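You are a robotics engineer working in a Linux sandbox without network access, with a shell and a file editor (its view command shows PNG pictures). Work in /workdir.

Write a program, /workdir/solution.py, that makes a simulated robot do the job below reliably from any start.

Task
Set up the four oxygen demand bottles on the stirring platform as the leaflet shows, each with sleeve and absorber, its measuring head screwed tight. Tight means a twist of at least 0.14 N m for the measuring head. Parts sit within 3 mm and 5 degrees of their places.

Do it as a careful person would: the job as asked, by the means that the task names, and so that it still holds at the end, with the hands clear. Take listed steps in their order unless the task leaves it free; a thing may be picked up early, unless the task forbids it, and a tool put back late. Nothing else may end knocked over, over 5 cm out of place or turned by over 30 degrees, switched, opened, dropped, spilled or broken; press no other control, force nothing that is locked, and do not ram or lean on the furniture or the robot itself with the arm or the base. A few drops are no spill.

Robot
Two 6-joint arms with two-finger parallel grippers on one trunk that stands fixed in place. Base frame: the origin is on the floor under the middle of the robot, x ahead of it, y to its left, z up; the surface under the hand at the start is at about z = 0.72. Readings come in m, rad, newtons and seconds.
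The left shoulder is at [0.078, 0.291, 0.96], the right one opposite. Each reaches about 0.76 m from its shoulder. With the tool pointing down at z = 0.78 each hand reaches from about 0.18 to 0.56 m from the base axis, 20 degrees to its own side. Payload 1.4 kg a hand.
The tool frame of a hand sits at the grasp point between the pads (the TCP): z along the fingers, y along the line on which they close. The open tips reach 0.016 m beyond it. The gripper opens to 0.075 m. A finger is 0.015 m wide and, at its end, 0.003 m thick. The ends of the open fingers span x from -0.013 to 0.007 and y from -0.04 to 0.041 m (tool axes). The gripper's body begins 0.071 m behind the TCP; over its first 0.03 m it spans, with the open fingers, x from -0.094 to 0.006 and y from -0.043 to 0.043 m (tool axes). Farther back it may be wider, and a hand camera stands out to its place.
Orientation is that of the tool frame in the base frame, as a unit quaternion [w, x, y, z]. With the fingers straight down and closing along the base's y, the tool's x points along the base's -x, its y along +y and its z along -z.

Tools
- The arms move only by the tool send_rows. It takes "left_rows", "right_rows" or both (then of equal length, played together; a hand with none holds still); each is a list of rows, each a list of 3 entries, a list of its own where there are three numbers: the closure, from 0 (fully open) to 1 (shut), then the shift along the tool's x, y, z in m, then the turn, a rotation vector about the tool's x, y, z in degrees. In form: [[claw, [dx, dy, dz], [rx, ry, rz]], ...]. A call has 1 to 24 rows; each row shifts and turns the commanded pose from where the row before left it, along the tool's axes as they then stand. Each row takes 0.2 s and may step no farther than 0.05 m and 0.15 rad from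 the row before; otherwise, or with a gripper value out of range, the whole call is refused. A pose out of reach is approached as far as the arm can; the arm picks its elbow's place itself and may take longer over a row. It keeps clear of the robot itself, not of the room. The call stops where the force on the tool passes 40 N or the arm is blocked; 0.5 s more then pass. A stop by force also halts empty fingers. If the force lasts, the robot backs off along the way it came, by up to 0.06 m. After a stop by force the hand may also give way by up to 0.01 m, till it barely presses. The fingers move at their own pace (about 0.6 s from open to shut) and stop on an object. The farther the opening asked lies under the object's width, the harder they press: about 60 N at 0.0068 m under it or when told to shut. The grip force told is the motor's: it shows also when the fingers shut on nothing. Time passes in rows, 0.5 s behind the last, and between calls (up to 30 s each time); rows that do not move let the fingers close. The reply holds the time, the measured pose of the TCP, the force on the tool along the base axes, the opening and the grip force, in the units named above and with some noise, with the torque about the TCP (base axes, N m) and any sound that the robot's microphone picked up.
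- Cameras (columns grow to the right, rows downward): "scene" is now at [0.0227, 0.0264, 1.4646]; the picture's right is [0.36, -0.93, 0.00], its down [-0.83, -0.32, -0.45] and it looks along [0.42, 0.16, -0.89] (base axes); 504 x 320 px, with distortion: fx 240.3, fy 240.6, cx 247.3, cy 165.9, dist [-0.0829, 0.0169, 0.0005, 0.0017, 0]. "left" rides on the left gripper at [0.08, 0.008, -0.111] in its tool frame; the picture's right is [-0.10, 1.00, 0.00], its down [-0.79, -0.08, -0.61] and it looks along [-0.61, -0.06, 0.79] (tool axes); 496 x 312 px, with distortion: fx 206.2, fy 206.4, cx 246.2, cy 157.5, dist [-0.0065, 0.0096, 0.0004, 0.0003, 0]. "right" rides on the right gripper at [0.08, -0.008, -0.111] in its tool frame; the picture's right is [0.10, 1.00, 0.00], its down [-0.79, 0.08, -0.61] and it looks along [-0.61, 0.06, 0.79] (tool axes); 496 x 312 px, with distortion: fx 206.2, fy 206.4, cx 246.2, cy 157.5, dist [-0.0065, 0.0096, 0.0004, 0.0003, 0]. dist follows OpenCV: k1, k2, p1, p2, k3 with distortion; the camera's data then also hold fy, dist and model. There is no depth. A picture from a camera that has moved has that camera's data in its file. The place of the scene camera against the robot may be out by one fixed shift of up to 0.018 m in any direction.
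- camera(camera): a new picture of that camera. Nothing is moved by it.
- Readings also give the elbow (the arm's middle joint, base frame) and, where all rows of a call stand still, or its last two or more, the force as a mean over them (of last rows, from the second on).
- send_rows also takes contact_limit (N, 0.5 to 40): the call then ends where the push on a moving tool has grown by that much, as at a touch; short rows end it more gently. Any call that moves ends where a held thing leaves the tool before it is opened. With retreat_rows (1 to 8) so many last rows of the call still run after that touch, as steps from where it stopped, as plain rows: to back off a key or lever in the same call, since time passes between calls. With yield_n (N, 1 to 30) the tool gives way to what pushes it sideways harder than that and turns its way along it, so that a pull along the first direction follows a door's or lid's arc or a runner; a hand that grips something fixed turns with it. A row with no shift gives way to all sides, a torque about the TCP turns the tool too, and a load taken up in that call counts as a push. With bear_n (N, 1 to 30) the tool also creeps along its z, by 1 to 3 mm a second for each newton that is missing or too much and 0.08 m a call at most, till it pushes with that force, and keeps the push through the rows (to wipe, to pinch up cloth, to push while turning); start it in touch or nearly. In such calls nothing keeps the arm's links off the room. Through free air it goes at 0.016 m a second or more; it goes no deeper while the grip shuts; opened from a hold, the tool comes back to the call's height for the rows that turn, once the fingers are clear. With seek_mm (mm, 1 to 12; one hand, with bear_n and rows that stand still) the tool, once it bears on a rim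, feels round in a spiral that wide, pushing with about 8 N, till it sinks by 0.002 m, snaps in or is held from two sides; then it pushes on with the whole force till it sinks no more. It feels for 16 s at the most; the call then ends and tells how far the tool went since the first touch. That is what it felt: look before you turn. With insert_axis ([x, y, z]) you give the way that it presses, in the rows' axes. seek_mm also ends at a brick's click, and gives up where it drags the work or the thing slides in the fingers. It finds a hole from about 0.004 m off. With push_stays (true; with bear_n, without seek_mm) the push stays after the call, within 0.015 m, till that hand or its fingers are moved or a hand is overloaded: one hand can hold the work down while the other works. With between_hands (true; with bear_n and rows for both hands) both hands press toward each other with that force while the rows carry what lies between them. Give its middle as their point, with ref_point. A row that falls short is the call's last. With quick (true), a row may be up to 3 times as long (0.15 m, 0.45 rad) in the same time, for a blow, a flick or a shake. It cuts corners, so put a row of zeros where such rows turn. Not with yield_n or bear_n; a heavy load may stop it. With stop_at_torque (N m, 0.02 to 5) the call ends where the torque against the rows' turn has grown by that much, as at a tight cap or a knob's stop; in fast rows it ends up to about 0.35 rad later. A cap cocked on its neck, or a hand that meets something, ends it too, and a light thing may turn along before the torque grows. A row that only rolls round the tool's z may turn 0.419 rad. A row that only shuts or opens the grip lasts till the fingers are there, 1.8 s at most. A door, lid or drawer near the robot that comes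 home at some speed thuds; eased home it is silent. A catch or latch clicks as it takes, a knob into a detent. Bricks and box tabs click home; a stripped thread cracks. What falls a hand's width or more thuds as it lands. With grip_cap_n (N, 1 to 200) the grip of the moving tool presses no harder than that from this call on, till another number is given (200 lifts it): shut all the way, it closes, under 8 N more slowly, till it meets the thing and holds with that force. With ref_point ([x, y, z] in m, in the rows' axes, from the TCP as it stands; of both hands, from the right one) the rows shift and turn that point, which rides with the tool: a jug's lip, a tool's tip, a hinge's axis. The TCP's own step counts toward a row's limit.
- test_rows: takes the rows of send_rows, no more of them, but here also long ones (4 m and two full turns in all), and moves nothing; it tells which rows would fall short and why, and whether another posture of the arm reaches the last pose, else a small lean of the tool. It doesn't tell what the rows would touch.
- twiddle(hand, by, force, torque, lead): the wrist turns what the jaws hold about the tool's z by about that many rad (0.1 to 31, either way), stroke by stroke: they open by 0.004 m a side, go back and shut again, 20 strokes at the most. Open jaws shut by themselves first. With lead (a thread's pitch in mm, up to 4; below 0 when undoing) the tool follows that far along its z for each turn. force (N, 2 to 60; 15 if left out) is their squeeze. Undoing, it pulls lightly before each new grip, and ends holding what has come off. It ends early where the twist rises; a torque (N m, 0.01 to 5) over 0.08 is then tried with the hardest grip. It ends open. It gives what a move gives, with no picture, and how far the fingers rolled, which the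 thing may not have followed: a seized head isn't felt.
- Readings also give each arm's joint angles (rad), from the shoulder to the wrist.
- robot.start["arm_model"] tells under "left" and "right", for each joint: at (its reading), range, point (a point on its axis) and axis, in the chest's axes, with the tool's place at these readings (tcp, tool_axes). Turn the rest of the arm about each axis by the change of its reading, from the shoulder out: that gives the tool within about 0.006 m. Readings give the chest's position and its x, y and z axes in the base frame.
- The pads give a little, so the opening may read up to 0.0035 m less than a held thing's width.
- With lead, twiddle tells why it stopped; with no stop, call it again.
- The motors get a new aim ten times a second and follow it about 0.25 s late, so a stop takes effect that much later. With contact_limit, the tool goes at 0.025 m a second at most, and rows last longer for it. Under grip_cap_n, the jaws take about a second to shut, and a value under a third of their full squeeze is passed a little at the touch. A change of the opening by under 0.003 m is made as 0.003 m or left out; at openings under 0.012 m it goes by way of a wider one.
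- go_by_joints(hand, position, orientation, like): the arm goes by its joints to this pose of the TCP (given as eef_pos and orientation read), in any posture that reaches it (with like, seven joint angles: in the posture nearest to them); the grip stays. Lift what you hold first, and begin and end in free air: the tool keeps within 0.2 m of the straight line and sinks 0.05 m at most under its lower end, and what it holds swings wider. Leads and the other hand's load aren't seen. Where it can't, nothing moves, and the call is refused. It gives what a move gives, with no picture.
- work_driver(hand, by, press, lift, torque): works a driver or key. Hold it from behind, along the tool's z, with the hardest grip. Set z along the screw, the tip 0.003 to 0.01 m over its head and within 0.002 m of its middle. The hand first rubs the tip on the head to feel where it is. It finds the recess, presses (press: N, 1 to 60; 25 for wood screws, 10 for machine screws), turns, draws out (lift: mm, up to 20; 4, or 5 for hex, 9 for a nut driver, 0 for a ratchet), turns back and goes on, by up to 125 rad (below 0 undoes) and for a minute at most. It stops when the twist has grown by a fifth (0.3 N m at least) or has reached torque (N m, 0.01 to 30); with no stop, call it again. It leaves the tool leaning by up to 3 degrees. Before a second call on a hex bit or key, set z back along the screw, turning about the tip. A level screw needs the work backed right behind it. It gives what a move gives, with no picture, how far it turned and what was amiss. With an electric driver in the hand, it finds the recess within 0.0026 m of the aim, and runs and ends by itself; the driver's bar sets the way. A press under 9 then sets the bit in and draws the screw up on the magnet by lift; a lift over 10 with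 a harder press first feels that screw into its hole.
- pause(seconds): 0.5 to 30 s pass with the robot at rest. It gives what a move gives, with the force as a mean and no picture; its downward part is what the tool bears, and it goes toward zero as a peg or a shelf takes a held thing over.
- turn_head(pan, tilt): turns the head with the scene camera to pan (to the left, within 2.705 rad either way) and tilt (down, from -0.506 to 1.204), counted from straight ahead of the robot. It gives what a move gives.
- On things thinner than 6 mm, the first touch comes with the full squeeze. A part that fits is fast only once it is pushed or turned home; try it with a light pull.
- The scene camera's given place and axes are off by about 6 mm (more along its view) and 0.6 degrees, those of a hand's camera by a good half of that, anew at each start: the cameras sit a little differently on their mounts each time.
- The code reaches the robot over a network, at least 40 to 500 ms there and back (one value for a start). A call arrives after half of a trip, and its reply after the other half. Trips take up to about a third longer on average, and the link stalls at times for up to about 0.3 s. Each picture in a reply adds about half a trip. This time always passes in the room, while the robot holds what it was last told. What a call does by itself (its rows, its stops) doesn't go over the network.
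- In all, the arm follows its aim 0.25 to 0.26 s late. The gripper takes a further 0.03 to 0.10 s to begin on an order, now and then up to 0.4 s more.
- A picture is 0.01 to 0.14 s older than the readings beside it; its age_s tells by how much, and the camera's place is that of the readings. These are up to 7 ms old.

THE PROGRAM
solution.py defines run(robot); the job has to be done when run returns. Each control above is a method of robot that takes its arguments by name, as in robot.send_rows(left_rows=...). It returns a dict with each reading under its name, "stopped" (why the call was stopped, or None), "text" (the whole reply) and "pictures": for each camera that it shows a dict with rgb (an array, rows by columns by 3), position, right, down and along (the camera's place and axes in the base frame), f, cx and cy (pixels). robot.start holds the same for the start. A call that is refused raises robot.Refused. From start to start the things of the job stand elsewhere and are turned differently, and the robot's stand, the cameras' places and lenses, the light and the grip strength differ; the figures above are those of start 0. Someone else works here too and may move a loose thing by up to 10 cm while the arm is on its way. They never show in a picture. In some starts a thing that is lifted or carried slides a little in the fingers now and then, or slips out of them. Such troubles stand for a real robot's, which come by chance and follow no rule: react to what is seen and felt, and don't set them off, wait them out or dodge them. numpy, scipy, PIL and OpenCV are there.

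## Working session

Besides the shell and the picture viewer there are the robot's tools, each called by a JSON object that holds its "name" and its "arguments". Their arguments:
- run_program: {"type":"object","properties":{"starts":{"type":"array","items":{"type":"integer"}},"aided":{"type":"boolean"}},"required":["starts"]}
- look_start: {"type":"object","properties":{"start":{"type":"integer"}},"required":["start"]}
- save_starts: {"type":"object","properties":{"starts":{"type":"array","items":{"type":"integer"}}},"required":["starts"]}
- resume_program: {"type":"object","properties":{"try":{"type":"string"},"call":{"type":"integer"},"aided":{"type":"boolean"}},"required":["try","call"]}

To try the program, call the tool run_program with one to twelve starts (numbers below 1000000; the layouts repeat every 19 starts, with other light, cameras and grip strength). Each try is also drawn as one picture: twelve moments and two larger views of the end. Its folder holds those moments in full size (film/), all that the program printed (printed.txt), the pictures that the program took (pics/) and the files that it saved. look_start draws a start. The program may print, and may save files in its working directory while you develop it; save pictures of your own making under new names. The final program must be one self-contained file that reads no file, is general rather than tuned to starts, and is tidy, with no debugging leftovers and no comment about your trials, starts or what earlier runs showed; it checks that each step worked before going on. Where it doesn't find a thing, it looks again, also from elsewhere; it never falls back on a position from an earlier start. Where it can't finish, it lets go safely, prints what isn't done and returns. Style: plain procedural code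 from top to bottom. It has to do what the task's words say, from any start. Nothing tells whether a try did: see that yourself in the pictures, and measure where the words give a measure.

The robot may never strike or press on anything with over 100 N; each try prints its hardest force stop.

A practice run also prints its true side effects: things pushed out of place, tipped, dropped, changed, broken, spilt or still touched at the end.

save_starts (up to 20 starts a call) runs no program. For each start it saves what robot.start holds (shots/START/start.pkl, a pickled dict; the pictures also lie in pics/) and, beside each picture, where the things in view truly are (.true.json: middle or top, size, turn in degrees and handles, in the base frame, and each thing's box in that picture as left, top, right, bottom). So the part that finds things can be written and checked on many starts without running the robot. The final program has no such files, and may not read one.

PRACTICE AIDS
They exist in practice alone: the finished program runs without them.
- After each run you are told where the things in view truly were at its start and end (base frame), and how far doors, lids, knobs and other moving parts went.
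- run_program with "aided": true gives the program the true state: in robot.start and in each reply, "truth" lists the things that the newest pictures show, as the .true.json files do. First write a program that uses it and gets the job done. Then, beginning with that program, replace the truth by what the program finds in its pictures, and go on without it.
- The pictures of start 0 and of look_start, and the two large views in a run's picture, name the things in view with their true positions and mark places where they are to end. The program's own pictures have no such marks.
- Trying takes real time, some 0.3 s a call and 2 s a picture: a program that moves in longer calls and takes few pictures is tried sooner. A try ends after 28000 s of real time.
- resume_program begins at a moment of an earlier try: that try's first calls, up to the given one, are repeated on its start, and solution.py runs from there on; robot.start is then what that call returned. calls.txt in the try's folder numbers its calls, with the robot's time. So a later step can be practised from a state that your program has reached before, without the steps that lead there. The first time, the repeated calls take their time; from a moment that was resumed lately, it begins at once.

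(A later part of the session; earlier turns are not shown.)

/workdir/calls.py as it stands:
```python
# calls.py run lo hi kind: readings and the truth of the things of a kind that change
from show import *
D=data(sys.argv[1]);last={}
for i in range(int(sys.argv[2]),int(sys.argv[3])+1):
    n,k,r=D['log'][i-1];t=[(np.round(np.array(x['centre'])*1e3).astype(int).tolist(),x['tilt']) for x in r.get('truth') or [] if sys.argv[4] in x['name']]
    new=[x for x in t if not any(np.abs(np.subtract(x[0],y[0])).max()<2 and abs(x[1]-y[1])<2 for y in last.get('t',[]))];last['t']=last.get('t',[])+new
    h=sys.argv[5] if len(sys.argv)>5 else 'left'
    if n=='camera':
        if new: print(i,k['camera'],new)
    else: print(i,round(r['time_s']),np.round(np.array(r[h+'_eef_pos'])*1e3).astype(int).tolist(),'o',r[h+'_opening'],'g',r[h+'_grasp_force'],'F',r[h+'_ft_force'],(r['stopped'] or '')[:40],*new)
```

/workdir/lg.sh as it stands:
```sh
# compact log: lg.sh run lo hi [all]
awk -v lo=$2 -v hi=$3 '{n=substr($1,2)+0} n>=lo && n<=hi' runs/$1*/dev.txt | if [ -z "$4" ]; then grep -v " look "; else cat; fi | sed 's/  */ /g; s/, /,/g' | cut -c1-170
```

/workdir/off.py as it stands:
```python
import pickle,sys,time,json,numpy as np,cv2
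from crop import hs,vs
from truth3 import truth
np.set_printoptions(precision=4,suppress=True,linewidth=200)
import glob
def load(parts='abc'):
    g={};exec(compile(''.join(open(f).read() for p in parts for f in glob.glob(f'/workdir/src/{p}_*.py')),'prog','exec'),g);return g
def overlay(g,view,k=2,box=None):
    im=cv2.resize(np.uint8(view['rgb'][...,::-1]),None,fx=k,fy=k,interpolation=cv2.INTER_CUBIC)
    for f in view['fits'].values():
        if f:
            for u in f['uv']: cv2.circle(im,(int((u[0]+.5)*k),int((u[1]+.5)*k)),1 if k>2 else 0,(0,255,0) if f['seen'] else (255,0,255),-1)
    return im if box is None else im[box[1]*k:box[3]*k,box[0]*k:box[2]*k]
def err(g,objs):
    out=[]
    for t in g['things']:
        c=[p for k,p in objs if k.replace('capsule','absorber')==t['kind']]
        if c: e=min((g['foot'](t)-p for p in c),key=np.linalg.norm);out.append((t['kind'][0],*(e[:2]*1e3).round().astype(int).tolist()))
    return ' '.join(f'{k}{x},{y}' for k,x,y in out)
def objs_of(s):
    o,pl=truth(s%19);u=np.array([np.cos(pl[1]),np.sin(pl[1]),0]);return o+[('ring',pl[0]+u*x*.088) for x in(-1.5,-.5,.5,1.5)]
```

{"name": "run_program", "arguments": {"starts": [1995,1996,1997,1999,2001,2002,2004,2005,2006,2007], "aided": true}}

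```text
start 1995: the program ran to its end; ended at 2132 s after 1361 calls; force stops 0; side effects: none; picture: runs/028_start1995/film.png
truly, at the start (base frame, m): stirring platform middle [0.564, 0.13, 0.741], turned -86.0 degrees; oxygen demand bottle middle [0.642, 0.442, 0.782], turned 9.0 degrees; rubber sleeve middle [0.463, 0.381, 0.743], turned -30.0 degrees; absorber capsule middle [0.38, 0.062, 0.752], turned -62.0 degrees; oxygen demand bottle middle [0.633, 0.61, 0.782], turned 112.0 degrees; rubber sleeve middle [0.517, 0.396, 0.743], turned -96.0 degrees; absorber capsule middle [0.399, 0.025, 0.752], turned -62.0 degrees; oxygen demand bottle middle [0.502, 0.515, 0.782], turned -10.0 degrees; rubber sleeve middle [0.608, 0.364, 0.743], turned -72.0 degrees; absorber capsule middle [0.419, -0.012, 0.752], turned -62.0 degrees; oxygen demand bottle middle [0.364, 0.433, 0.782], turned 98.0 degrees; rubber sleeve middle [0.486, -0.123, 0.743], turned 152.0 degrees; absorber capsule middle [0.438, -0.049, 0.752], turned -62.0 degrees; measuring head middle [0.31, -0.121, 0.747], turned 170.0 degrees; measuring head middle [0.362, -0.212, 0.747], turned -86.0 degrees; measuring head middle [0.757, -0.218, 0.747], turned 129.0 degrees
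truly, at the end (base frame, m): stirring platform middle [0.564, 0.129, 0.741], turned -86.0 degrees; oxygen demand bottle middle [0.574, -0.002, 0.81], turned -122.0 degrees; oxygen demand bottle middle [0.553, 0.261, 0.81], turned -39.0 degrees; oxygen demand bottle middle [0.56, 0.173, 0.81], turned 147.0 degrees; oxygen demand bottle middle [0.567, 0.085, 0.81], turned -42.0 degrees; measuring head middle [0.56, 0.173, 0.886], turned 44.0 degrees; measuring head middle [0.553, 0.261, 0.886], turned -108.0 degrees; measuring head middle [0.567, 0.085, 0.886], turned 111.0 degrees; measuring head middle [0.574, -0.002, 0.886], turned 143.0 degrees
recover s11 340; recover a19 527; [True, True, True, True]
calls 1361 cpu 50

start 1996: the program ran to its end; ended at 2215 s after 1272 calls; force stops 0; side effects: none; picture: runs/028_start1996/film.png
truly, at the start (base frame, m): stirring platform middle [0.452, 0.237, 0.741], turned -96.0 degrees; oxygen demand bottle middle [0.588, 0.207, 0.782], turned 88.0 degrees; rubber sleeve middle [0.247, 0.451, 0.743], turned 159.0 degrees; absorber capsule middle [0.324, 0.146, 0.752], turned -90.0 degrees; oxygen demand bottle middle [0.507, 0.68, 0.782], turned 178.0 degrees; rubber sleeve middle [0.332, 0.608, 0.743], turned -163.0 degrees; absorber capsule middle [0.324, 0.104, 0.752], turned -90.0 degrees; oxygen demand bottle middle [0.435, 0.585, 0.782], turned 16.0 degrees; rubber sleeve middle [0.485, 0.512, 0.743], turned 64.0 degrees; absorber capsule middle [0.323, 0.062, 0.752], turned -90.0 degrees; oxygen demand bottle middle [0.576, 0.543, 0.782], turned -159.0 degrees; rubber sleeve middle [0.323, 0.547, 0.743], turned -12.0 degrees; absorber capsule middle [0.323, 0.02, 0.752], turned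 -90.0 degrees; measuring head middle [0.597, -0.028, 0.747], turned 31.0 degrees; measuring head middle [0.468, -0.037, 0.747], turned -41.0 degrees; measuring head middle [0.489, -0.196, 0.747], turned -15.0 degrees
truly, at the end (base frame, m): stirring platform middle [0.452, 0.237, 0.741], turned -96.0 degrees; oxygen demand bottle middle [0.439, 0.104, 0.81], turned -62.0 degrees; oxygen demand bottle middle [0.456, 0.281, 0.81], turned 115.0 degrees; oxygen demand bottle middle [0.465, 0.367, 0.81], turned 25.0 degrees; oxygen demand bottle middle [0.448, 0.192, 0.81], turned -7.0 degrees; measuring head middle [0.448, 0.192, 0.886], turned -62.0 degrees; measuring head middle [0.456, 0.281, 0.886], turned 41.0 degrees; measuring head middle [0.439, 0.104, 0.886], turned -107.0 degrees; measuring head middle [0.465, 0.367, 0.886], turned -88.0 degrees; sleeve holder middle [0.318, 0.35, 0.731], turned -90.0 degrees
[True, True, True, True]
calls 1272 cpu 49

start 1997: the program ran to its end; ended at 2938 s after 1645 calls; force stops 0; side effects: none; picture: runs/028_start1997/film.png
truly, at the start (base frame, m): stirring platform middle [0.613, 0.06, 0.741], turned -105.0 degrees; oxygen demand bottle middle [0.356, 0.366, 0.782], turned -92.0 degrees; rubber sleeve middle [0.699, 0.316, 0.743], turned -42.0 degrees; absorber capsule middle [0.459, 0.005, 0.752], turned -120.0 degrees; oxygen demand bottle middle [0.742, 0.401, 0.782], turned 26.0 degrees; rubber sleeve middle [0.567, 0.334, 0.743], turned 141.0 degrees; absorber capsule middle [0.438, -0.031, 0.752], turned -120.0 degrees; oxygen demand bottle middle [0.443, 0.517, 0.782], turned 34.0 degrees; rubber sleeve middle [0.444, 0.403, 0.743], turned 122.0 degrees; absorber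 capsule middle [0.416, -0.067, 0.752], turned -120.0 degrees; oxygen demand bottle middle [0.779, 0.504, 0.782], turned -79.0 degrees; rubber sleeve middle [0.477, 0.071, 0.743], turned -2.0 degrees; absorber capsule middle [0.395, -0.104, 0.752], turned -120.0 degrees; measuring head middle [0.54, -0.211, 0.747], turned 61.0 degrees; measuring head middle [0.719, -0.226, 0.747], turned -2.0 degrees; measuring head middle [0.418, -0.24, 0.747], turned 163.0 degrees
truly, at the end (base frame, m): stirring platform middle [0.613, 0.06, 0.741], turned -105.0 degrees; oxygen demand bottle middle [0.602, 0.017, 0.81], turned 84.0 degrees; oxygen demand bottle middle [0.548, 0.132, 0.775], turned -118.0 degrees; oxygen demand bottle middle [0.58, -0.068, 0.81], turned -88.0 degrees; oxygen demand bottle middle [0.645, 0.188, 0.81], turned -75.0 degrees; measuring head middle [0.478, 0.15, 0.752], turned 66.0 degrees; measuring head middle [0.602, 0.017, 0.886], turned -39.0 degrees; measuring head middle [0.645, 0.188, 0.886], turned -86.0 degrees; measuring head middle [0.58, -0.068, 0.886], turned -43.0 degrees
recover b15 181; [True, False, False, True]
calls 1645 cpu 56

start 1999: the program ran to its end; ended at 2215 s after 1307 calls; force stops 0; side effects: none; picture: runs/028_start1999/film.png
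truly, at the start (base frame, m): stirring platform middle [0.402, 0.016, 0.741], turned -93.0 degrees; oxygen demand bottle middle [0.498, 0.282, 0.782], turned 104.0 degrees; rubber sleeve middle [0.36, 0.258, 0.743], turned 88.0 degrees; absorber capsule middle [0.299, -0.019, 0.752], turned -94.0 degrees; oxygen demand bottle middle [0.579, 0.451, 0.782], turned 118.0 degrees; rubber sleeve middle [0.275, 0.105, 0.743], turned 81.0 degrees; absorber capsule middle [0.296, -0.061, 0.752], turned -94.0 degrees; oxygen demand bottle middle [0.247, 0.349, 0.782], turned -10.0 degrees; rubber sleeve middle [0.315, 0.311, 0.743], turned 94.0 degrees; absorber capsule middle [0.293, -0.103, 0.752], turned -94.0 degrees; oxygen demand bottle middle [0.428, 0.463, 0.782], turned -169.0 degrees; rubber sleeve middle [0.206, -0.138, 0.743], turned 103.0 degrees; absorber capsule middle [0.29, -0.145, 0.752], turned -94.0 degrees; measuring head middle [0.472, -0.32, 0.747], turned 107.0 degrees; measuring head middle [0.349, -0.381, 0.747], turned 80.0 degrees; measuring head middle [0.541, -0.217, 0.747], turned 146.0 degrees
truly, at the end (base frame, m): stirring platform middle [0.402, 0.016, 0.741], turned -93.0 degrees; oxygen demand bottle middle [0.395, -0.115, 0.81], turned -77.0 degrees; oxygen demand bottle middle [0.404, 0.06, 0.81], turned -78.0 degrees; oxygen demand bottle middle [0.407, 0.147, 0.81], turned -121.0 degrees; oxygen demand bottle middle [0.4, -0.028, 0.81], turned 150.0 degrees; measuring head middle [0.4, -0.028, 0.886], turned -151.0 degrees; measuring head middle [0.404, 0.06, 0.886], turned 37.0 degrees; measuring head middle [0.395, -0.115, 0.886], turned 60.0 degrees; measuring head middle [0.407, 0.147, 0.886], turned 98.0 degrees; yellow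 stopcock middle [0.265, 0.725, 0.749], turned -90.0 degrees; purple stopcock middle [0.265, 0.765, 0.749], turned -90.0 degrees; green cartridge middle [0.363, 0.705, 0.763], turned -90.0 degrees; orange cartridge middle [0.363, 0.745, 0.763], turned -90.0 degrees; blue cartridge middle [0.363, 0.785, 0.763], turned -90.0 degrees; tap holder middle [0.268, 0.825, 0.729], turned -90.0 degrees
[True, True, True, True]
calls 1307 cpu 53

start 2001: the program ran to its end; ended at 2405 s after 1219 calls; force stops 0; side effects: none; picture: runs/028_start2001/film.png
truly, at the start (base frame, m): stirring platform middle [0.521, 0.107, 0.741], turned -88.0 degrees; oxygen demand bottle middle [0.726, 0.361, 0.782], turned -145.0 degrees; rubber sleeve middle [0.426, 0.222, 0.743], turned -97.0 degrees; absorber capsule middle [0.389, 0.054, 0.752], turned -90.0 degrees; oxygen demand bottle middle [0.59, 0.388, 0.782], turned -170.0 degrees; rubber sleeve middle [0.421, 0.164, 0.743], turned -2.0 degrees; absorber capsule middle [0.389, 0.012, 0.752], turned -90.0 degrees; oxygen demand bottle middle [0.689, 0.459, 0.782], turned 6.0 degrees; rubber sleeve middle [0.321, 0.025, 0.743], turned 52.0 degrees; absorber capsule middle [0.389, -0.03, 0.752], turned -90.0 degrees; oxygen demand bottle middle [0.345, 0.402, 0.782], turned 75.0 degrees; rubber sleeve middle [0.483, 0.448, 0.743], turned 57.0 degrees; absorber capsule middle [0.389, -0.072, 0.752], turned -90.0 degrees; measuring head middle [0.505, -0.152, 0.747], turned 78.0 degrees; measuring head middle [0.667, -0.196, 0.747], turned -52.0 degrees; measuring head middle [0.423, -0.244, 0.747], turned -133.0 degrees
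truly, at the end (base frame, m): stirring platform middle [0.521, 0.107, 0.741], turned -88.0 degrees; oxygen demand bottle middle [0.517, 0.238, 0.81], turned 89.0 degrees; oxygen demand bottle middle [0.527, -0.025, 0.81], turned 145.0 degrees; oxygen demand bottle middle [0.52, 0.15, 0.81], turned 178.0 degrees; rubber sleeve middle [0.526, -0.026, 0.862], turned 41.0 degrees; oxygen demand bottle middle [0.523, 0.063, 0.81], turned 55.0 degrees; absorber capsule middle [0.525, -0.026, 0.868], turned -93.0 degrees; measuring head middle [0.517, 0.238, 0.886], turned 42.0 degrees; measuring head middle [0.667, -0.196, 0.747], turned -52.0 degrees; measuring head middle [0.52, 0.15, 0.886], turned 86.0 degrees; measuring head middle [0.523, 0.063, 0.886], turned 47.0 degrees
recover h28 526; Not done: head
[True, True, False, None]
calls 1219 cpu 69

start 2002: the program ran to its end; ended at 1775 s after 1171 calls; force stops 0; side effects: none; picture: runs/028_start2002/film.png
truly, at the start (base frame, m): stirring platform middle [0.478, 0.165, 0.741], turned -90.0 degrees; oxygen demand bottle middle [0.517, 0.52, 0.782], turned 162.0 degrees; rubber sleeve middle [0.389, 0.467, 0.743], turned 131.0 degrees; absorber capsule middle [0.257, 0.129, 0.752], turned -83.0 degrees; oxygen demand bottle middle [0.524, 0.692, 0.782], turned -132.0 degrees; rubber sleeve middle [0.58, 0.196, 0.743], turned -173.0 degrees; absorber capsule middle [0.262, 0.087, 0.752], turned -83.0 degrees; oxygen demand bottle middle [0.269, 0.493, 0.782], turned 21.0 degrees; rubber sleeve middle [0.378, 0.079, 0.743], turned 120.0 degrees; absorber capsule middle [0.267, 0.045, 0.752], turned -83.0 degrees; oxygen demand bottle middle [0.641, 0.457, 0.782], turned -34.0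 degrees; rubber sleeve middle [0.366, -0.087, 0.743], turned 109.0 degrees; absorber capsule middle [0.272, 0.003, 0.752], turned -83.0 degrees; measuring head middle [0.577, -0.148, 0.747], turned 73.0 degrees; measuring head middle [0.481, -0.104, 0.747], turned 151.0 degrees; measuring head middle [0.46, -0.205, 0.747], turned 46.0 degrees
truly, at the end (base frame, m): stirring platform middle [0.478, 0.165, 0.741], turned -90.0 degrees; oxygen demand bottle middle [0.479, 0.122, 0.81], turned 81.0 degrees; rubber sleeve middle [0.478, 0.121, 0.862], turned 85.0 degrees; absorber capsule middle [0.479, 0.033, 0.868], turned -126.0 degrees; oxygen demand bottle middle [0.477, 0.296, 0.81], turned 3.0 degrees; absorber capsule middle [0.479, 0.122, 0.868], turned -115.0 degrees; oxygen demand bottle middle [0.479, 0.033, 0.81], turned -81.0 degrees; oxygen demand bottle middle [0.479, 0.208, 0.81], turned 169.0 degrees; rubber sleeve middle [0.478, 0.032, 0.862], turned 109.0 degrees; measuring head middle [0.577, -0.148, 0.747], turned 73.0 degrees; measuring head middle [0.479, 0.208, 0.886], turned 12.0 degrees; measuring head middle [0.466, -0.209, 0.747], turned 46.0 degrees; measuring head middle [0.477, 0.296, 0.886], turned -97.0 degrees; absorber holder middle [0.264, 0.064, 0.731], turned -83.0 degrees; sleeve holder middle [0.318, 0.3, 0.731], turned -90.0 degrees
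recover s11 338; recover h6 578; recover h5 1155; ^^^^^^^^^^
  File "solution.py", line 1885, in outer
    return inner(*a, **k)
  File "solution.py", line 1618, in carry_out
    recover(part, hand)
    ~~~~~~~^^^^^^^^^^^^
  File "solution.py", line 1884, in outer
    note(*a, **k)
    ~~~~^^^^^^^^^
  File "solution.py", line 1914, in too_many
    raise SystemError('gave up')
SystemError: gave up

calls 1171 cpu 49

start 2004: the program ran to its end; ended at 2661 s after 1610 calls; force stops 0; side effects: none; picture: runs/028_start2004/film.png
truly, at the start (base frame, m): stirring platform middle [0.62, 0.016, 0.741], turned -90.0 degrees; oxygen demand bottle middle [0.598, 0.288, 0.782], turned 90.0 degrees; rubber sleeve middle [0.612, 0.511, 0.743], turned 19.0 degrees; absorber capsule middle [0.468, 0.015, 0.752], turned -122.0 degrees; oxygen demand bottle middle [0.739, 0.485, 0.782], turned 141.0 degrees; rubber sleeve middle [0.36, 0.322, 0.743], turned -94.0 degrees; absorber capsule middle [0.446, -0.021, 0.752], turned -122.0 degrees; oxygen demand bottle middle [0.535, 0.438, 0.782], turned 57.0 degrees; rubber sleeve middle [0.491, 0.198, 0.743], turned -114.0 degrees; absorber capsule middle [0.424, -0.056, 0.752], turned -122.0 degrees; oxygen demand bottle middle [0.403, 0.455, 0.782], turned -128.0 degrees; rubber sleeve middle [0.347, 0.105, 0.743], turned -17.0 degrees; absorber capsule middle [0.401, -0.092, 0.752], turned -122.0 degrees; measuring head middle [0.753, -0.347, 0.747], turned -35.0 degrees; measuring head middle [0.396, -0.164, 0.747], turned 170.0 degrees; measuring head middle [0.632, -0.316, 0.747], turned -176.0 degrees
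truly, at the end (base frame, m): stirring platform middle [0.62, 0.016, 0.741], turned -90.0 degrees; oxygen demand bottle middle [0.62, -0.029, 0.81], turned -51.0 degrees; oxygen demand bottle middle [0.62, -0.117, 0.81], turned -146.0 degrees; oxygen demand bottle middle [0.618, 0.148, 0.81], turned -77.0 degrees; oxygen demand bottle middle [0.62, 0.06, 0.81], turned 151.0 degrees; measuring head middle [0.62, 0.06, 0.886], turned -2.0 degrees; measuring head middle [0.618, 0.148, 0.886], turned 130.0 degrees; measuring head middle [0.62, -0.117, 0.886], turned 3.0 degrees; measuring head middle [0.62, -0.029, 0.886], turned -11.0 degrees
[False, True, True, True]
calls 1610 cpu 67

start 2005: the program ran to its end; ended at 515 s after 327 calls; force stops 0; side effects: none; picture: runs/028_start2005/film.png
truly, at the start (base frame, m): stirring platform middle [0.443, 0.04, 0.741], turned -92.0 degrees; oxygen demand bottle middle [0.369, 0.332, 0.782], turned -76.0 degrees; rubber sleeve middle [0.234, 0.378, 0.743], turned 138.0 degrees; absorber capsule middle [0.268, 0.003, 0.752], turned -90.0 degrees; oxygen demand bottle middle [0.61, 0.333, 0.782], turned -166.0 degrees; rubber sleeve middle [0.227, 0.482, 0.743], turned 39.0 degrees; absorber capsule middle [0.268, -0.039, 0.752], turned -90.0 degrees; oxygen demand bottle middle [0.374, 0.518, 0.782], turned -97.0 degrees; rubber sleeve middle [0.292, 0.061, 0.743], turned 124.0 degrees; absorber capsule middle [0.268, -0.081, 0.752], turned -90.0 degrees; oxygen demand bottle middle [0.486, 0.456, 0.782], turned 51.0 degrees; rubber sleeve middle [0.238, -0.223, 0.743], turned 163.0 degrees; absorber capsule middle [0.268, -0.123, 0.752], turned -90.0 degrees; measuring head middle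 [0.386, -0.195, 0.747], turned -80.0 degrees; measuring head middle [0.544, -0.24, 0.747], turned 35.0 degrees; measuring head middle [0.363, -0.354, 0.747], turned 88.0 degrees
truly, at the end (base frame, m): stirring platform middle [0.443, 0.04, 0.741], turned -92.0 degrees; oxygen demand bottle middle [0.445, 0.083, 0.81], turned -144.0 degrees; rubber sleeve middle [0.3, 0.348, 0.733], turned 91.0 degrees; absorber capsule middle [0.268, 0.003, 0.752], turned -90.0 degrees; oxygen demand bottle middle [0.45, 0.171, 0.81], turned -180.0 degrees; rubber sleeve middle [0.444, 0.083, 0.862], turned -67.0 degrees; absorber capsule middle [0.268, -0.039, 0.752], turned -90.0 degrees; oxygen demand bottle middle [0.437, -0.093, 0.81], turned -178.0 degrees; rubber sleeve middle [0.437, -0.093, 0.862], turned 97.0 degrees; absorber capsule middle [0.268, -0.081, 0.752], turned -90.0 degrees; oxygen demand bottle middle [0.441, -0.004, 0.81], turned -20.0 degrees; rubber sleeve middle [0.441, -0.005, 0.862], turned -146.0 degrees; absorber capsule middle [0.268, -0.123, 0.752], turned -90.0 degrees; measuring head middle [0.386, -0.195, 0.747], turned -80.0 degrees; measuring head middle [0.544, -0.24, 0.747], turned 35.0 degrees; measuring head middle [0.363, -0.354, 0.747], turned 88.0 degrees
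recover s10 295; recover s21 311; recover s21 319; ^^^^^^^^^^
  File "solution.py", line 1885, in outer
    return inner(*a, **k)
  File "solution.py", line 1618, in carry_out
    recover(part, hand)
    ~~~~~~~^^^^^^^^^^^^
  File "solution.py", line 1884, in outer
    note(*a, **k)
    ~~~~^^^^^^^^^
  File "solution.py", line 1914, in too_many
    raise SystemError('gave up')
SystemError: gave up

calls 327 cpu 21

start 2006: the program ran to its end; ended at 613 s after 409 calls; force stops 0; side effects: none; picture: runs/028_start2006/film.png
truly, at the start (base frame, m): stirring platform middle [0.457, 0.049, 0.741], turned -83.0 degrees; oxygen demand bottle middle [0.59, 0.223, 0.782], turned -91.0 degrees; rubber sleeve middle [0.462, 0.279, 0.743], turned 37.0 degrees; absorber capsule middle [0.331, -0.1, 0.752], turned -108.0 degrees; oxygen demand bottle middle [0.375, 0.341, 0.782], turned 179.0 degrees; rubber sleeve middle [0.284, 0.313, 0.743], turned 125.0 degrees; absorber capsule middle [0.318, -0.14, 0.752], turned -108.0 degrees; oxygen demand bottle middle [0.548, 0.414, 0.782], turned 80.0 degrees; rubber sleeve middle [0.245, 0.077, 0.743], turned -76.0 degrees; absorber capsule middle [0.306, -0.18, 0.752], turned -108.0 degrees; oxygen demand bottle middle [0.343, 0.425, 0.782], turned -156.0 degrees; rubber sleeve middle [0.603, 0.006, 0.743], turned 11.0 degrees; absorber capsule middle [0.293, -0.22, 0.752], turned -108.0 degrees; measuring head middle [0.434, -0.385, 0.747], turned 49.0 degrees; measuring head middle [0.576, -0.216, 0.747], turned -54.0 degrees; measuring head middle [0.556, -0.324, 0.747], turned 7.0 degrees
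truly, at the end (base frame, m): stirring platform middle [0.457, 0.049, 0.741], turned -83.0 degrees; oxygen demand bottle middle [0.473, -0.082, 0.81], turned -125.0 degrees; rubber sleeve middle [0.464, 0.005, 0.862], turned 20.0 degrees; absorber capsule middle [0.331, -0.1, 0.752], turned -108.0 degrees; oxygen demand bottle middle [0.451, 0.093, 0.81], turned 160.0 degrees; rubber sleeve middle [0.472, -0.081, 0.862], turned 69.0 degrees; absorber capsule middle [0.318, -0.14, 0.752], turned -108.0 degrees; oxygen demand bottle middle [0.463, 0.005, 0.81], turned 23.0 degrees; rubber sleeve middle [0.247, 0.103, 0.733], turned -27.0 degrees; absorber capsule middle [0.306, -0.18, 0.752], turned -108.0 degrees; oxygen demand bottle middle [0.44, 0.18, 0.81], turned 131.0 degrees; rubber sleeve middle [0.45, 0.093, 0.862], turned 44.0 degrees; absorber capsule middle [0.293, -0.22, 0.752], turned -108.0 degrees; measuring head middle [0.434, -0.385, 0.747], turned 49.0 degrees; measuring head middle [0.576, -0.216, 0.747], turned -54.0 degrees; measuring head middle [0.556, -0.324, 0.747], turned 7.0 degrees
recover s9 280; recover s9 328; Not done: sleeve
[None, None, None, None]
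calls 409 cpu 24

start 2007: the program ran to its end; ended at 2229 s after 1375 calls; force stops 0; side effects: none; picture: runs/028_start2007/film.png
truly, at the start (base frame, m): stirring platform middle [0.486, 0.203, 0.741], turned -90.0 degrees; oxygen demand bottle middle [0.674, 0.5, 0.782], turned -40.0 degrees; rubber sleeve middle [0.56, 0.491, 0.743], turned 177.0 degrees; absorber capsule middle [0.279, 0.128, 0.752], turned -89.0 degrees; oxygen demand bottle middle [0.43, 0.721, 0.782], turned 143.0 degrees; rubber sleeve middle [0.592, 0.216, 0.743], turned -29.0 degrees; absorber capsule middle [0.28, 0.086, 0.752], turned -89.0 degrees; oxygen demand bottle middle [0.41, 0.621, 0.782], turned 106.0 degrees; rubber sleeve middle [0.335, 0.597, 0.743], turned 102.0 degrees; absorber capsule middle [0.28, 0.044, 0.752], turned -89.0 degrees; oxygen demand bottle middle [0.451, 0.499, 0.782], turned -19.0 degrees; rubber sleeve middle [0.375, 0.377, 0.743], turned -28.0 degrees; absorber capsule middle [0.281, 0.002, 0.752], turned -89.0 degrees; measuring head middle [0.348, -0.144, 0.747], turned 47.0 degrees; measuring head middle [0.376, 0.056, 0.747], turned -48.0 degrees; measuring head middle [0.61, -0.184, 0.747], turned 167.0 degrees
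truly, at the end (base frame, m): stirring platform middle [0.486, 0.203, 0.741], turned -90.0 degrees; oxygen demand bottle middle [0.485, 0.158, 0.81], turned 106.0 degrees; oxygen demand bottle middle [0.486, 0.335, 0.81], turned 57.0 degrees; oxygen demand bottle middle [0.485, 0.246, 0.81], turned -116.0 degrees; oxygen demand bottle middle [0.485, 0.071, 0.81], turned 146.0 degrees; measuring head middle [0.485, 0.246, 0.886], turned -83.0 degrees; measuring head middle [0.485, 0.071, 0.886], turned -167.0 degrees; measuring head middle [0.485, 0.158, 0.886], turned 66.0 degrees; measuring head middle [0.486, 0.335, 0.886], turned 68.0 degrees; sleeve holder middle [0.318, 0.35, 0.731], turned -90.0 degrees
recover s10 291; [True, True, True, True]
calls 1375 cpu 51
```

```bash
cd /workdir; for r in 1995 1996 1997 1999 2001 2002 2004 2005 2006 2007; do echo "== $r"; grep -E ">>|RECOVER|False|FAILED|UNTRUSTED" runs/028_start$r/dev.txt | sed 's/  */ /g; s/, /,/g' | cut -c1-130 | head -16; done
```

```text
== 1995
#340 take False s11 open 0.053 0.2
#340 RECOVER s11
#527 close_in False left a19 [0.2,1.9,36.8]
#527 take False a19 open 0.0377 0.0
#527 RECOVER a19
== 1996
#923 lower False [7.1,10.8,11.1]
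== 1997
#181 close_in False left b15 [1.4,-1.6,77.7]
#181 take False b15 open 0.0749 0.1
#181 RECOVER b15
#376 >> ['stopped in row 1 (left hand): the held thing left the tool; the commanded pose is now the measured one']
#720 >> ["left hand out of reach,approached as far as the arm can: row 1 (row 1: the arm can't take that pose from this posture; s
#734 >> ["left hand out of reach,approached as far as the arm can: row 1 (row 1: the arm can't take that pose from this posture; s
#755 >> ["left hand out of reach,approached as far as the arm can: row 1 (row 1: the arm can't take that pose from this posture; s
#766 >> ["left hand out of reach,approached as far as the arm can: row 1 (row 1: the arm can't take that pose from this posture; s
#788 >> ["left hand out of reach,approached as far as the arm can: row 1 (row 1: the arm can't take that pose from this posture; s
#797 >> ["left hand out of reach,approached as far as the arm can: row 1 (row 1: the arm can't take that pose from this posture; s
#1020 >> ["left hand out of reach,approached as far as the arm can: row 1 (row 1: the arm can't take that pose from this posture; 
#1036 regrip False slack 6.7 TRUE 0.863 yaw 275.0 -41.0 tilt 5 5
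#1086 close_in False right b12 [-3.5,2.8,116.5]
#1094 close_in False left h6 [-12.0,6.1,23.8]
#1098 close_in False left h6 [-12.2,1.9,22.9]
#1098 SCREWED False h6 1.8
== 1999
#1039 close_in False left h6 [-10.3,-2.5,25.0]
== 2001
#525 look left UNTRUSTED H28
#526 look left UNTRUSTED H28
#526 close_in False left h28 [-2.4,2.2,55.7]
#526 take False h28 open 0.0748 0.0
#526 RECOVER h28
#1079 close_in False left h6 [-7.0,0.1,33.1]
#1144 close_in False left h6 [-8.2,0.6,30.4]
#1203 close_in False left h6 [-9.8,0.6,29.1]
#1207 SCREWED False h6 0.6
== 2002
#338 take False s11 open 0.0524 0.1
#338 RECOVER s11
#577 look left UNTRUSTED H5 H6 h7
#578 look left UNTRUSTED H5 H6 h7
#578 close_in False left h6 [-0.5,-2.5,51.3]
#578 take False h6 open 0.075 0.0
#578 RECOVER h6
#776 close_in False right h4 [-0.8,-1.0,36.8]
#1153 >> ['stopped in row 7 (right hand): the held thing left the tool; the commanded pose is now the measured one']
#1155 RECOVER h5
#1171 >> ['stopped in row 4 (right hand): the held thing left the tool; the commanded pose is now the measured one']
#1171 TRAVEL FAILED right [0.4736 0.1259 0.9509] [ 0.4246 -0.2087 0.8496]
== 2004
#79 lower False [9.4,-6.7,7.6]
#1000 close_in False left h2 [-0.6,1.1,27.2]
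#1054 close_in False left h2 [0.9,-0.2,28.5]
#1115 close_in False left h2 [0.6,1.3,24.6]
#1119 SCREWED False h2 0.7
#1527 close_in False right h5 [1.5,-0.6,38.6]
== 2005
#223 >> ['stopped in row 9 (left hand): the held thing left the tool; the commanded pose is now the measured one']
#225 lower False [3.9,-4.4,7.2]
#294 look left UNTRUSTED S10
#295 look left UNTRUSTED S10
#295 close_in False left s10 [1.4,0.4,34.3]
#295 take False s10 open 0.0522 0.2
#295 RECOVER s10
#311 close_in False left s21 [-0.2,-0.8,34.6]
#311 take False s21 open 0.0522 0.1
#311 RECOVER s21
#318 look right UNTRUSTED S21
#319 look right UNTRUSTED S21
#319 close_in False right s21 [1.2,0.7,39.9]
#319 take False s21 open 0.0528 0.0
#319 RECOVER s21
#327 close_in False left s21 [-0.4,-0.2,34.7]
== 2006
#64 lower False [6.2,-6.2,7.1]
#280 take False s9 open 0.0522 0.1
#280 RECOVER s9
#328 close_in False left s9 [-0.7,0.6,36.6]
#328 take False s9 open 0.0528 0.1
#328 RECOVER s9
== 2007
#291 seated False s10 [-1.4,2.1,4.7] [0. 0.4] TRUE 0.839 0
#291 RECOVER s10
```

```bash
cd /workdir; python3 calls.py 028_start1995 335 340 sleeve left | tail -5| cut -c1-150; echo; python3 calls.py 028_start2002 333 338 sleeve left | tail -5| cut -c1-150;python3 calls.py 028_start2002 333 338 sleeve right | tail -5| cut -c1-150; echo; python3 calls.py 028_start2006 272 280 sleeve left | tail -6| cut -c1-190; grep -h "take True s\|let_go 0.01[3-9]" runs/028_*/dev.txt | awk '{print $(NF-1), $NF}' | tr '\n' ';'
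```

```text
335 506 [607, 367, 778] o 0.052 g 0.0 F [-0.7, -0.3, -1.1]  ([567, 86, 862], 0) ([562, 173, 862], 0) ([608, 364, 743], 0) ([574, -4, 862], 0) ([368, 2
337 507 [608, 367, 779] o 0.052 g 0.1 F [2.9, 0.2, -0.8] 
338 508 [607, 367, 780] o 0.0147 g 0.1 F [-5.3, -0.1, -0.6] 
339 509 [609, 368, 780] o 0.053 g 0.2 F [6.1, 1.5, 0.2] 
340 510 [607, 367, 812] o 0.053 g 0.2 F [-4.1, -0.1, -2.0] 

334 471 [582, 197, 778] o 0.0521 g 0.0 F [6.1, -0.3, -0.6] 
335 472 [581, 197, 775] o 0.0521 g 0.1 F [4.9, -0.1, -1.3] 
336 474 [580, 198, 776] o 0.0136 g 0.1 F [4.5, 0.0, -1.4]  ([579, 195, 743], 2)
337 475 [580, 197, 776] o 0.0524 g 0.0 F [0.3, -0.8, 0.1]  ([578, 195, 743], 0)
338 476 [579, 196, 807] o 0.0524 g 0.1 F [9.2, -0.4, -1.6] 
334 471 [96, -556, 1034] o 0.075 g 0.0 F [0.4, -1.8, 0.4] 
335 472 [96, -556, 1034] o 0.075 g 0.1 F [0.6, -2.0, 0.6] 
336 474 [96, -556, 1034] o 0.075 g 0.0 F [0.4, -2.7, 2.0]  ([579, 195, 743], 2)
337 475 [96, -556, 1034] o 0.075 g 0.0 F [-0.3, -1.9, 0.5]  ([578, 195, 743], 0)
338 476 [96, -555, 1034] o 0.075 g 0.0 F [0.0, -1.5, 0.7] 

275 390 [99, 526, 1030] o 0.0747 g 0.1 F [0.8, -0.9, -1.7] 
276 390 [99, 526, 1030] o 0.0747 g 0.0 F [-0.1, -0.4, -1.1] 
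277 391 [99, 526, 1030] o 0.0747 g 0.1 F [-0.3, -0.4, -0.9] 
278 393 [99, 526, 1030] o 0.0747 g 0.0 F [0.5, -0.4, -0.9]  ([247, 103, 733], 81)
279 394 [99, 526, 1030] o 0.0747 g 0.0 F [0.4, 0.3, -2.0] 
280 395 [99, 526, 1030] o 0.0747 g 0.0 F [0.1, -0.1, -0.5] 
0.0152 1.8;0.0132 3.6;0.0198 42.8;0.0152 1.9;0.0152 2.0;0.015 1.6;0.0153 2.1;0.015 1.3;0.0198 36.8;0.0153 1.5;0.0199 39.4;0.0154 1.8;0.0147 2.2;0.0198 42.2;0.0154 1.7;0.0147 9.9;0.0206 46.8;0.015 2.0;0.0199 38.6;0.0154 1.7;0.0149 2.4;0.0153 1.6;0.0149 2.0;0.0199 42.0;0.0153 1.8;0.0151 1.9;0.0152 1.1;0.0198 34.0;0.0155 2.6;0.0198 32.5;0.0155 1.1;0.0198 33.0;0.0133 3.1;0.0133 3.3;0.0153 1.8;0.0199 37.1;0.0153 2.1;0.0149 2.1;0.0199 34.5;0.0153 2.0;0.0154 1.9;0.0199 36.6;0.0157 6.6;0.015 1.7;0.0199 37.1;0.0154 2.0;0.0199 41.9;0.0135 3.5;0.0152 1.9;0.0198 50.1;0.0152 1.5;0.0133 3.5;0.0152 1.5;0.0199 34.8;0.0199 34.5;0.0199 35.0;0.0152 1.9;
```

```bash
cd /workdir; sh lg.sh 028_start2005 205 296 | cut -c1-150;  python3 calls.py 028_start2005 216 296 sleeve left | grep "(\[" | cut -c1-200
```

```text
#205 close_in True left s8 [-0.3,0.0,0.1]
#207 take True s8 open 0.0157 6.6
#216 line_up True s8 err [1.8,0.9,1.5] in hand [3.1,0.3,-54.6] [-0.2 0. ] open 0.0157 TRUE [-1.0,0.0] dz 0.4 tilt 1
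#221 line_up True s8 err [-0.5,-0.1,-0.6] in hand [2.9,0.3,-54.5] [-0.2 -0.1] open 0.0157 TRUE [-3.0,-1.0] dz -0.5 tilt 1
#222 lower True [0.6,-1.3,2.5]
#223 >> ['stopped in row 9 (left hand): the held thing left the tool; the commanded pose is now the measured one']
#225 lower False [3.9,-4.4,7.2]
#236 line_up True s8 err [-0.8,0.4,-1.7] in hand [2.1,0.5,-59.0] [0.2 0.8] open 0.0199 TRUE [-1.0,1.0] dz -1.7 tilt 6
#243 line_up True s8 err [-0.1,-0.3,-0.2] in hand [1.8,0.5,-59.0] [0.4 1.1] open 0.0199 TRUE [0.0,0.0] dz -1.2 tilt 6
#244 lower True [-0.8,-0.3,-1.4]
#245 lower True [1.2,-0.2,3.8]
#245 let_go 0.0203 36.0
#250 seated True s8 [0.1,-0.1,-0.0] [0. 0.] TRUE 0.839 0
#250 CARRY s11 [0.2278 0.4843 0.72 ] b15 left [ 15. 88. -30.] 0.4
#265 close_in True left s11 [0.3,0.0,-0.3]
#267 take True s11 open 0.015 1.7
#277 line_up True s11 err [-0.2,1.5,-0.2] in hand [0.8,0.2,-56.5] [ 0.3 -0.3] open 0.015 TRUE [-2.0,1.0] dz 0.5 tilt 1
#281 line_up True s11 err [1.0,0.6,-0.8] in hand [0.8,0.3,-56.4] [ 0.4 -0.3] open 0.015 TRUE [-1.0,0.0] dz -0.2 tilt 1
#282 lower True [0.4,-0.7,-0.7]
#283 lower True [0.3,-0.2,1.9]
#283 let_go 0.0199 37.1
#288 seated True s11 [0.3,-0.2,-0.0] [0. 0.] TRUE 0.839 0
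#288 CARRY s10 [0.2349 0.379 0.7198] b12 left [ 5. 72. -19.] 1.3
#295 close_in False left s10 [1.4,0.4,34.3]
#295 take False s10 open 0.0522 0.2
#295 RECOVER s10
216 right [([234, 378, 743], 0), ([227, 482, 743], 0), ([437, -93, 862], 0), ([440, -4, 909], 1)]
217 340 [438, -4, 933] o 0.0157 g 6.3 F [5.6, -3.6, 1.9]  ([439, -4, 901], 1)
218 341 [438, -5, 930] o 0.0157 g 6.3 F [-0.9, 1.9, -0.9]  ([439, -3, 899], 1)
219 342 [438, -5, 930] o 0.0157 g 6.2 F [2.5, -2.6, 1.6]  ([438, -5, 899], 1)
222 344 [438, -6, 920] o 0.0157 g 6.2 F [-1.1, -0.3, 1.2]  ([439, -5, 889], 1)
223 346 [439, -6, 899] o 0.0199 g 34.2 F [-0.7, 0.2, 0.9] stopped in row 9 (left hand): the held t ([441, -4, 864], 6)
224 349 [441, -7, 899] o 0.0203 g 36.2 F [2.7, -1.8, 2.6]  ([442, -6, 864], 6)
226 354 [441, -8, 933] o 0.0199 g 36.2 F [0.7, 0.5, -2.0]  ([443, -7, 896], 5)
227 355 [440, -5, 941] o 0.0199 g 36.3 F [-2.3, 1.9, -1.6]  ([441, -4, 905], 6)
229 357 [437, -5, 940] o 0.0199 g 35.8 F [-7.1, 7.3, -2.3]  ([439, -2, 904], 6)
237 362 [438, -6, 938] o 0.0199 g 36.4 F [4.5, -3.8, 0.9]  ([440, -4, 902], 6)
238 362 [437, -6, 936] o 0.0199 g 36.2 F [3.5, -2.4, 0.8]  ([440, -3, 900], 6)
244 367 [438, -6, 922] o 0.0203 g 36.1 F [-2.7, 2.7, -0.2]  ([440, -4, 886], 5)
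247 371 [440, -5, 900] o 0.0522 g 0.1 F [-2.3, 1.8, -0.3]  ([441, -5, 862], 0)
267 403 [223, 482, 818] o 0.015 g 1.7 F [0.2, 0.1, -2.0]  ([224, 478, 786], 1)
268 408 [270, 183, 946] o 0.015 g 1.7 F [1.2, 0.1, 0.4]  ([270, 184, 915], 2)
269 411 [444, 85, 947] o 0.015 g 1.6 F [-4.4, 2.7, -0.9]  ([444, 85, 915], 2)
273 420 [444, 83, 943] o 0.015 g 1.9 F [0.7, -0.2, 1.3]  ([444, 84, 911], 2)
274 421 [444, 84, 940] o 0.015 g 2.3 F [0.4, -0.2, 0.5]  ([443, 84, 908], 1)
278 423 [444, 82, 931] o 0.015 g 1.7 F [-3.3, 3.2, -0.8]  ([443, 84, 900], 1)
282 426 [444, 81, 918] o 0.015 g 2.2 F [0.4, 1.5, 1.3]  ([444, 83, 886], 1)
283 429 [444, 82, 894] o 0.0199 g 37.1 F [-2.4, 0.7, 2.3]  ([444, 83, 862], 1)
293 448 [236, 379, 807] o 0.0522 g 0.2 F [0.3, -0.1, 1.2]  ([301, 347, 733], 83)
294 left [([302, 347, 734], 90)]
295 left [([300, 348, 733], 81)]
```

```bash
cd /workdir; python3 calls.py 028_start2005 284 296 sleeve left | cut -c1-160; K=1.2 C=2 python3 show.py 028_start2005 266 287 294 297 2>&1 | tail -1; grep -E "^#(26[0-9]|28[0-9]|29[0-9]) look" runs/028_start2005/dev.txt | cut -c1-100;  python3 calls.py 028_start2006 268 280 sleeve right | tail -9| cut -c1-190
```

```text
284 430 [444, 82, 894] o 0.0199 g 37.2 F [-2.9, 1.0, -0.1]  ([234, 378, 743], 0) ([444, 83, 862], 1) ([437, -93, 862], 0) ([441, -5, 862], 0)
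285 431 [445, 82, 894] o 0.0522 g 0.0 F [-1.5, 1.1, 0.9] 
286 433 [445, 82, 925] o 0.0522 g 0.1 F [0.1, -0.5, -1.5] 
289 439 [445, 82, 926] o 0.0522 g 0.0 F [-0.1, -0.1, -1.1] 
290 440 [445, 82, 927] o 0.0522 g 0.1 F [0.9, -1.1, -1.3] 
291 441 [445, 82, 927] o 0.0522 g 0.0 F [0.8, -1.2, -1.2] 
292 447 [259, 373, 888] o 0.0522 g 0.1 F [3.1, 0.3, 0.8] 
293 448 [236, 379, 807] o 0.0522 g 0.2 F [0.3, -0.1, 1.2]  ([301, 347, 733], 83)
294 left [([302, 347, 734], 90)]
295 left [([300, 348, 733], 81)]
296 454 [104, 485, 1028] o 0.0522 g 0.0 F [1.3, -0.1, -0.9] 
KeyError: 266
#262 look left ok s11
#280 look left ok r0 r1 r2 r3 h4 h5 h6 h7 s8 s9 s11* b12 b13 b14 b15
#281 look right ok r0 s8 s10 s11* b12 b13 b15
#287 look left ok r0 r1 r2 r3 h4 h5 h6 h7 s8 s9 s11 b12 b13 b14 b15
#288 look right ok r0 s8 s10 s11 b12 b13 b15
#294 look left UNTRUSTED S10
#295 look left UNTRUSTED S10
#298 look scene ok r0 r1 r2 r3 h4 h5 h6 h7 s8 s9 S10 s11 b12 b13 b14 b15 a16 a17 a18 a19
272 386 [234, 77, 781] o 0.0522 g 0.0 F [-0.9, -0.4, 2.5] 
273 388 [234, 80, 780] o 0.0522 g 0.0 F [1.1, 3.3, 0.5] 
274 388 [234, 78, 780] o 0.0522 g 0.1 F [-0.6, -0.1, -0.6] 
275 390 [233, 78, 780] o 0.0522 g 0.0 F [0.2, 1.1, -1.3] 
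276 390 [232, 78, 781] o 0.0522 g 0.0 F [1.5, 2.3, -1.3] 
277 391 [234, 78, 781] o 0.0522 g 0.0 F [-0.9, -1.0, -0.7] 
278 393 [234, 79, 781] o 0.0154 g 0.0 F [1.1, 1.5, -1.6]  ([247, 103, 733], 81)
279 394 [234, 79, 782] o 0.0522 g 0.1 F [1.7, 1.7, -2.1] 
280 395 [234, 78, 817] o 0.0522 g 0.1 F [1.3, 1.9, -3.8] 
```

```bash
cd /workdir; K=1.2 C=2 N=1 python3 show.py 028_start2005 288 294 295 298; cp v/x.png v/y.png; grep -E "^#(26[0-9]|27[0-9]) " runs/028_start2006/dev.txt | cut -c1-130
```

```text
#262 look right ok r0 r1 r3 s8 b12 b13 b14 b15
#263 look left ok h4 h5 h7 s8 b13 b15 a17 a19
#263 seated True s8 [0.6, 0.1, -0.0] [0. 0.] TRUE 0.839 0
#263 CARRY s9 [0.2506 0.0767 0.7202] b13 right [25. 87. 37.] 0.2
#268 look right ok r0 r1 s9 s11 b12 b14
#271 look right ok r0 r1 s9 s11 b14
#277 close_in True right s9 [0.3, -0.4, -0.9]
```

View /workdir/v/y.png

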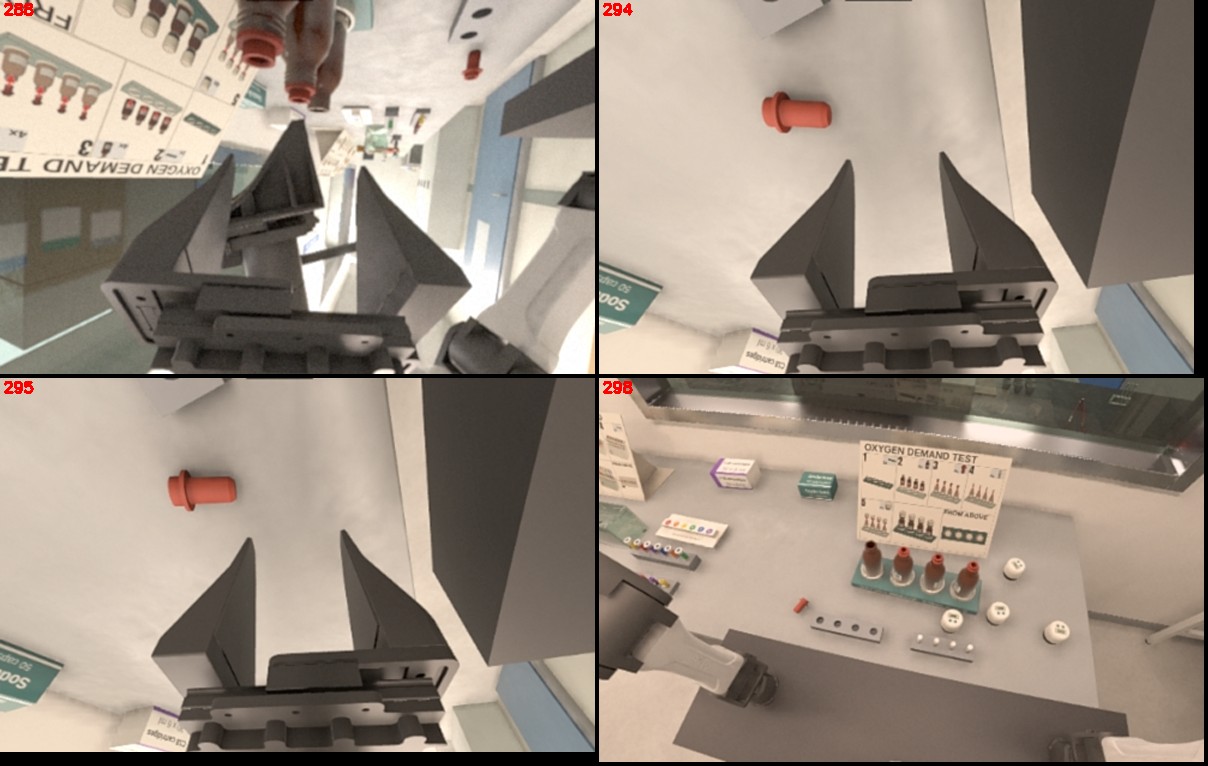

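```bash
cd /workdir; grep -E "^#(32[5-9]|33[0-9]) " runs/028_start1995/dev.txt | cut -c1-130; grep -E "^#(32[5-9]|33[0-9]) " runs/028_start2002/dev.txt | cut -c1-130; grep -B3 "take True s" runs/028_start2006/dev.txt | cut -c1-100
```

```text
#325 look right ok r0 s9 s10 b12 b14 b15
#325 seated True s10 [0.7, -0.4, -0.0] [0. 0.] TRUE 0.839 0
#325 CARRY s11 [0.611  0.3713 0.72  ] b14 left [25. 23. -4.] 0.2
#331 look left ok r0 s11 b14
#336 look left ok r0 s11
#337 close_in True left s11 [0.2, 0.1, -0.5]
#330 look left ok r1 r2 h7 s11 b12 B15!
#335 close_in True left s11 [0.2, 0.2, -0.3]
#338 take False s11 open 0.0524 0.1
#338 RECOVER s11
#223 look right ok s8 s11
#231 look right ok s8
#238 close_in True right s8 [0.5, -0.3, -0.4]
#240 take True s8 open 0.0154 2.0
--
#286 look left ok r0 r1 r3 s11 b12 b13 b14
#290 look left ok r0 r1 r3 s11 b12 b14
#291 close_in True left s11 [-0.5, 0.3, -0.5]
#293 take True s11 open 0.0135 3.5
--
#371 look left ok r2 r3 h5 h6 h7 s8 s10 b15
#377 look left ok r2 h5 h6 h7 s10 b15
#379 close_in True left s10 [-0.1, 0.5, -0.3]
#381 take True s10 open 0.0152 1.9
```

```bash
cd /workdir; python3 crop2.py 028_start2006:271:s9:70 028_start2006:231:s8:70 028_start1995:336:s11:70 028_start2002:330:s11:70 028_start2006:290:s11:70 028_start2006:377:s10:70; python3 calls.py 028_start2002 328 336 sleeve left | cut -c1-100
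```

```text
328 466 [582, 198, 774] o 0.0521 g 0.1 F [-2.5, -0.4, -1.6]  ([478, 121, 862], 0) ([580, 196, 743], 
329 467 [581, 198, 774] o 0.0521 g 0.1 F [4.2, -0.4, -1.3] 
331 468 [580, 198, 774] o 0.0521 g 0.1 F [-0.8, 0.8, -1.4] 
332 469 [579, 197, 776] o 0.0521 g 0.0 F [6.2, -0.6, -0.9] 
333 470 [579, 198, 776] o 0.0521 g 0.0 F [-0.8, 1.2, -0.4] 
334 471 [582, 197, 778] o 0.0521 g 0.0 F [6.1, -0.3, -0.6] 
335 472 [581, 197, 775] o 0.0521 g 0.1 F [4.9, -0.1, -1.3] 
336 474 [580, 198, 776] o 0.0136 g 0.1 F [4.5, 0.0, -1.4]  ([579, 195, 743], 2)
```

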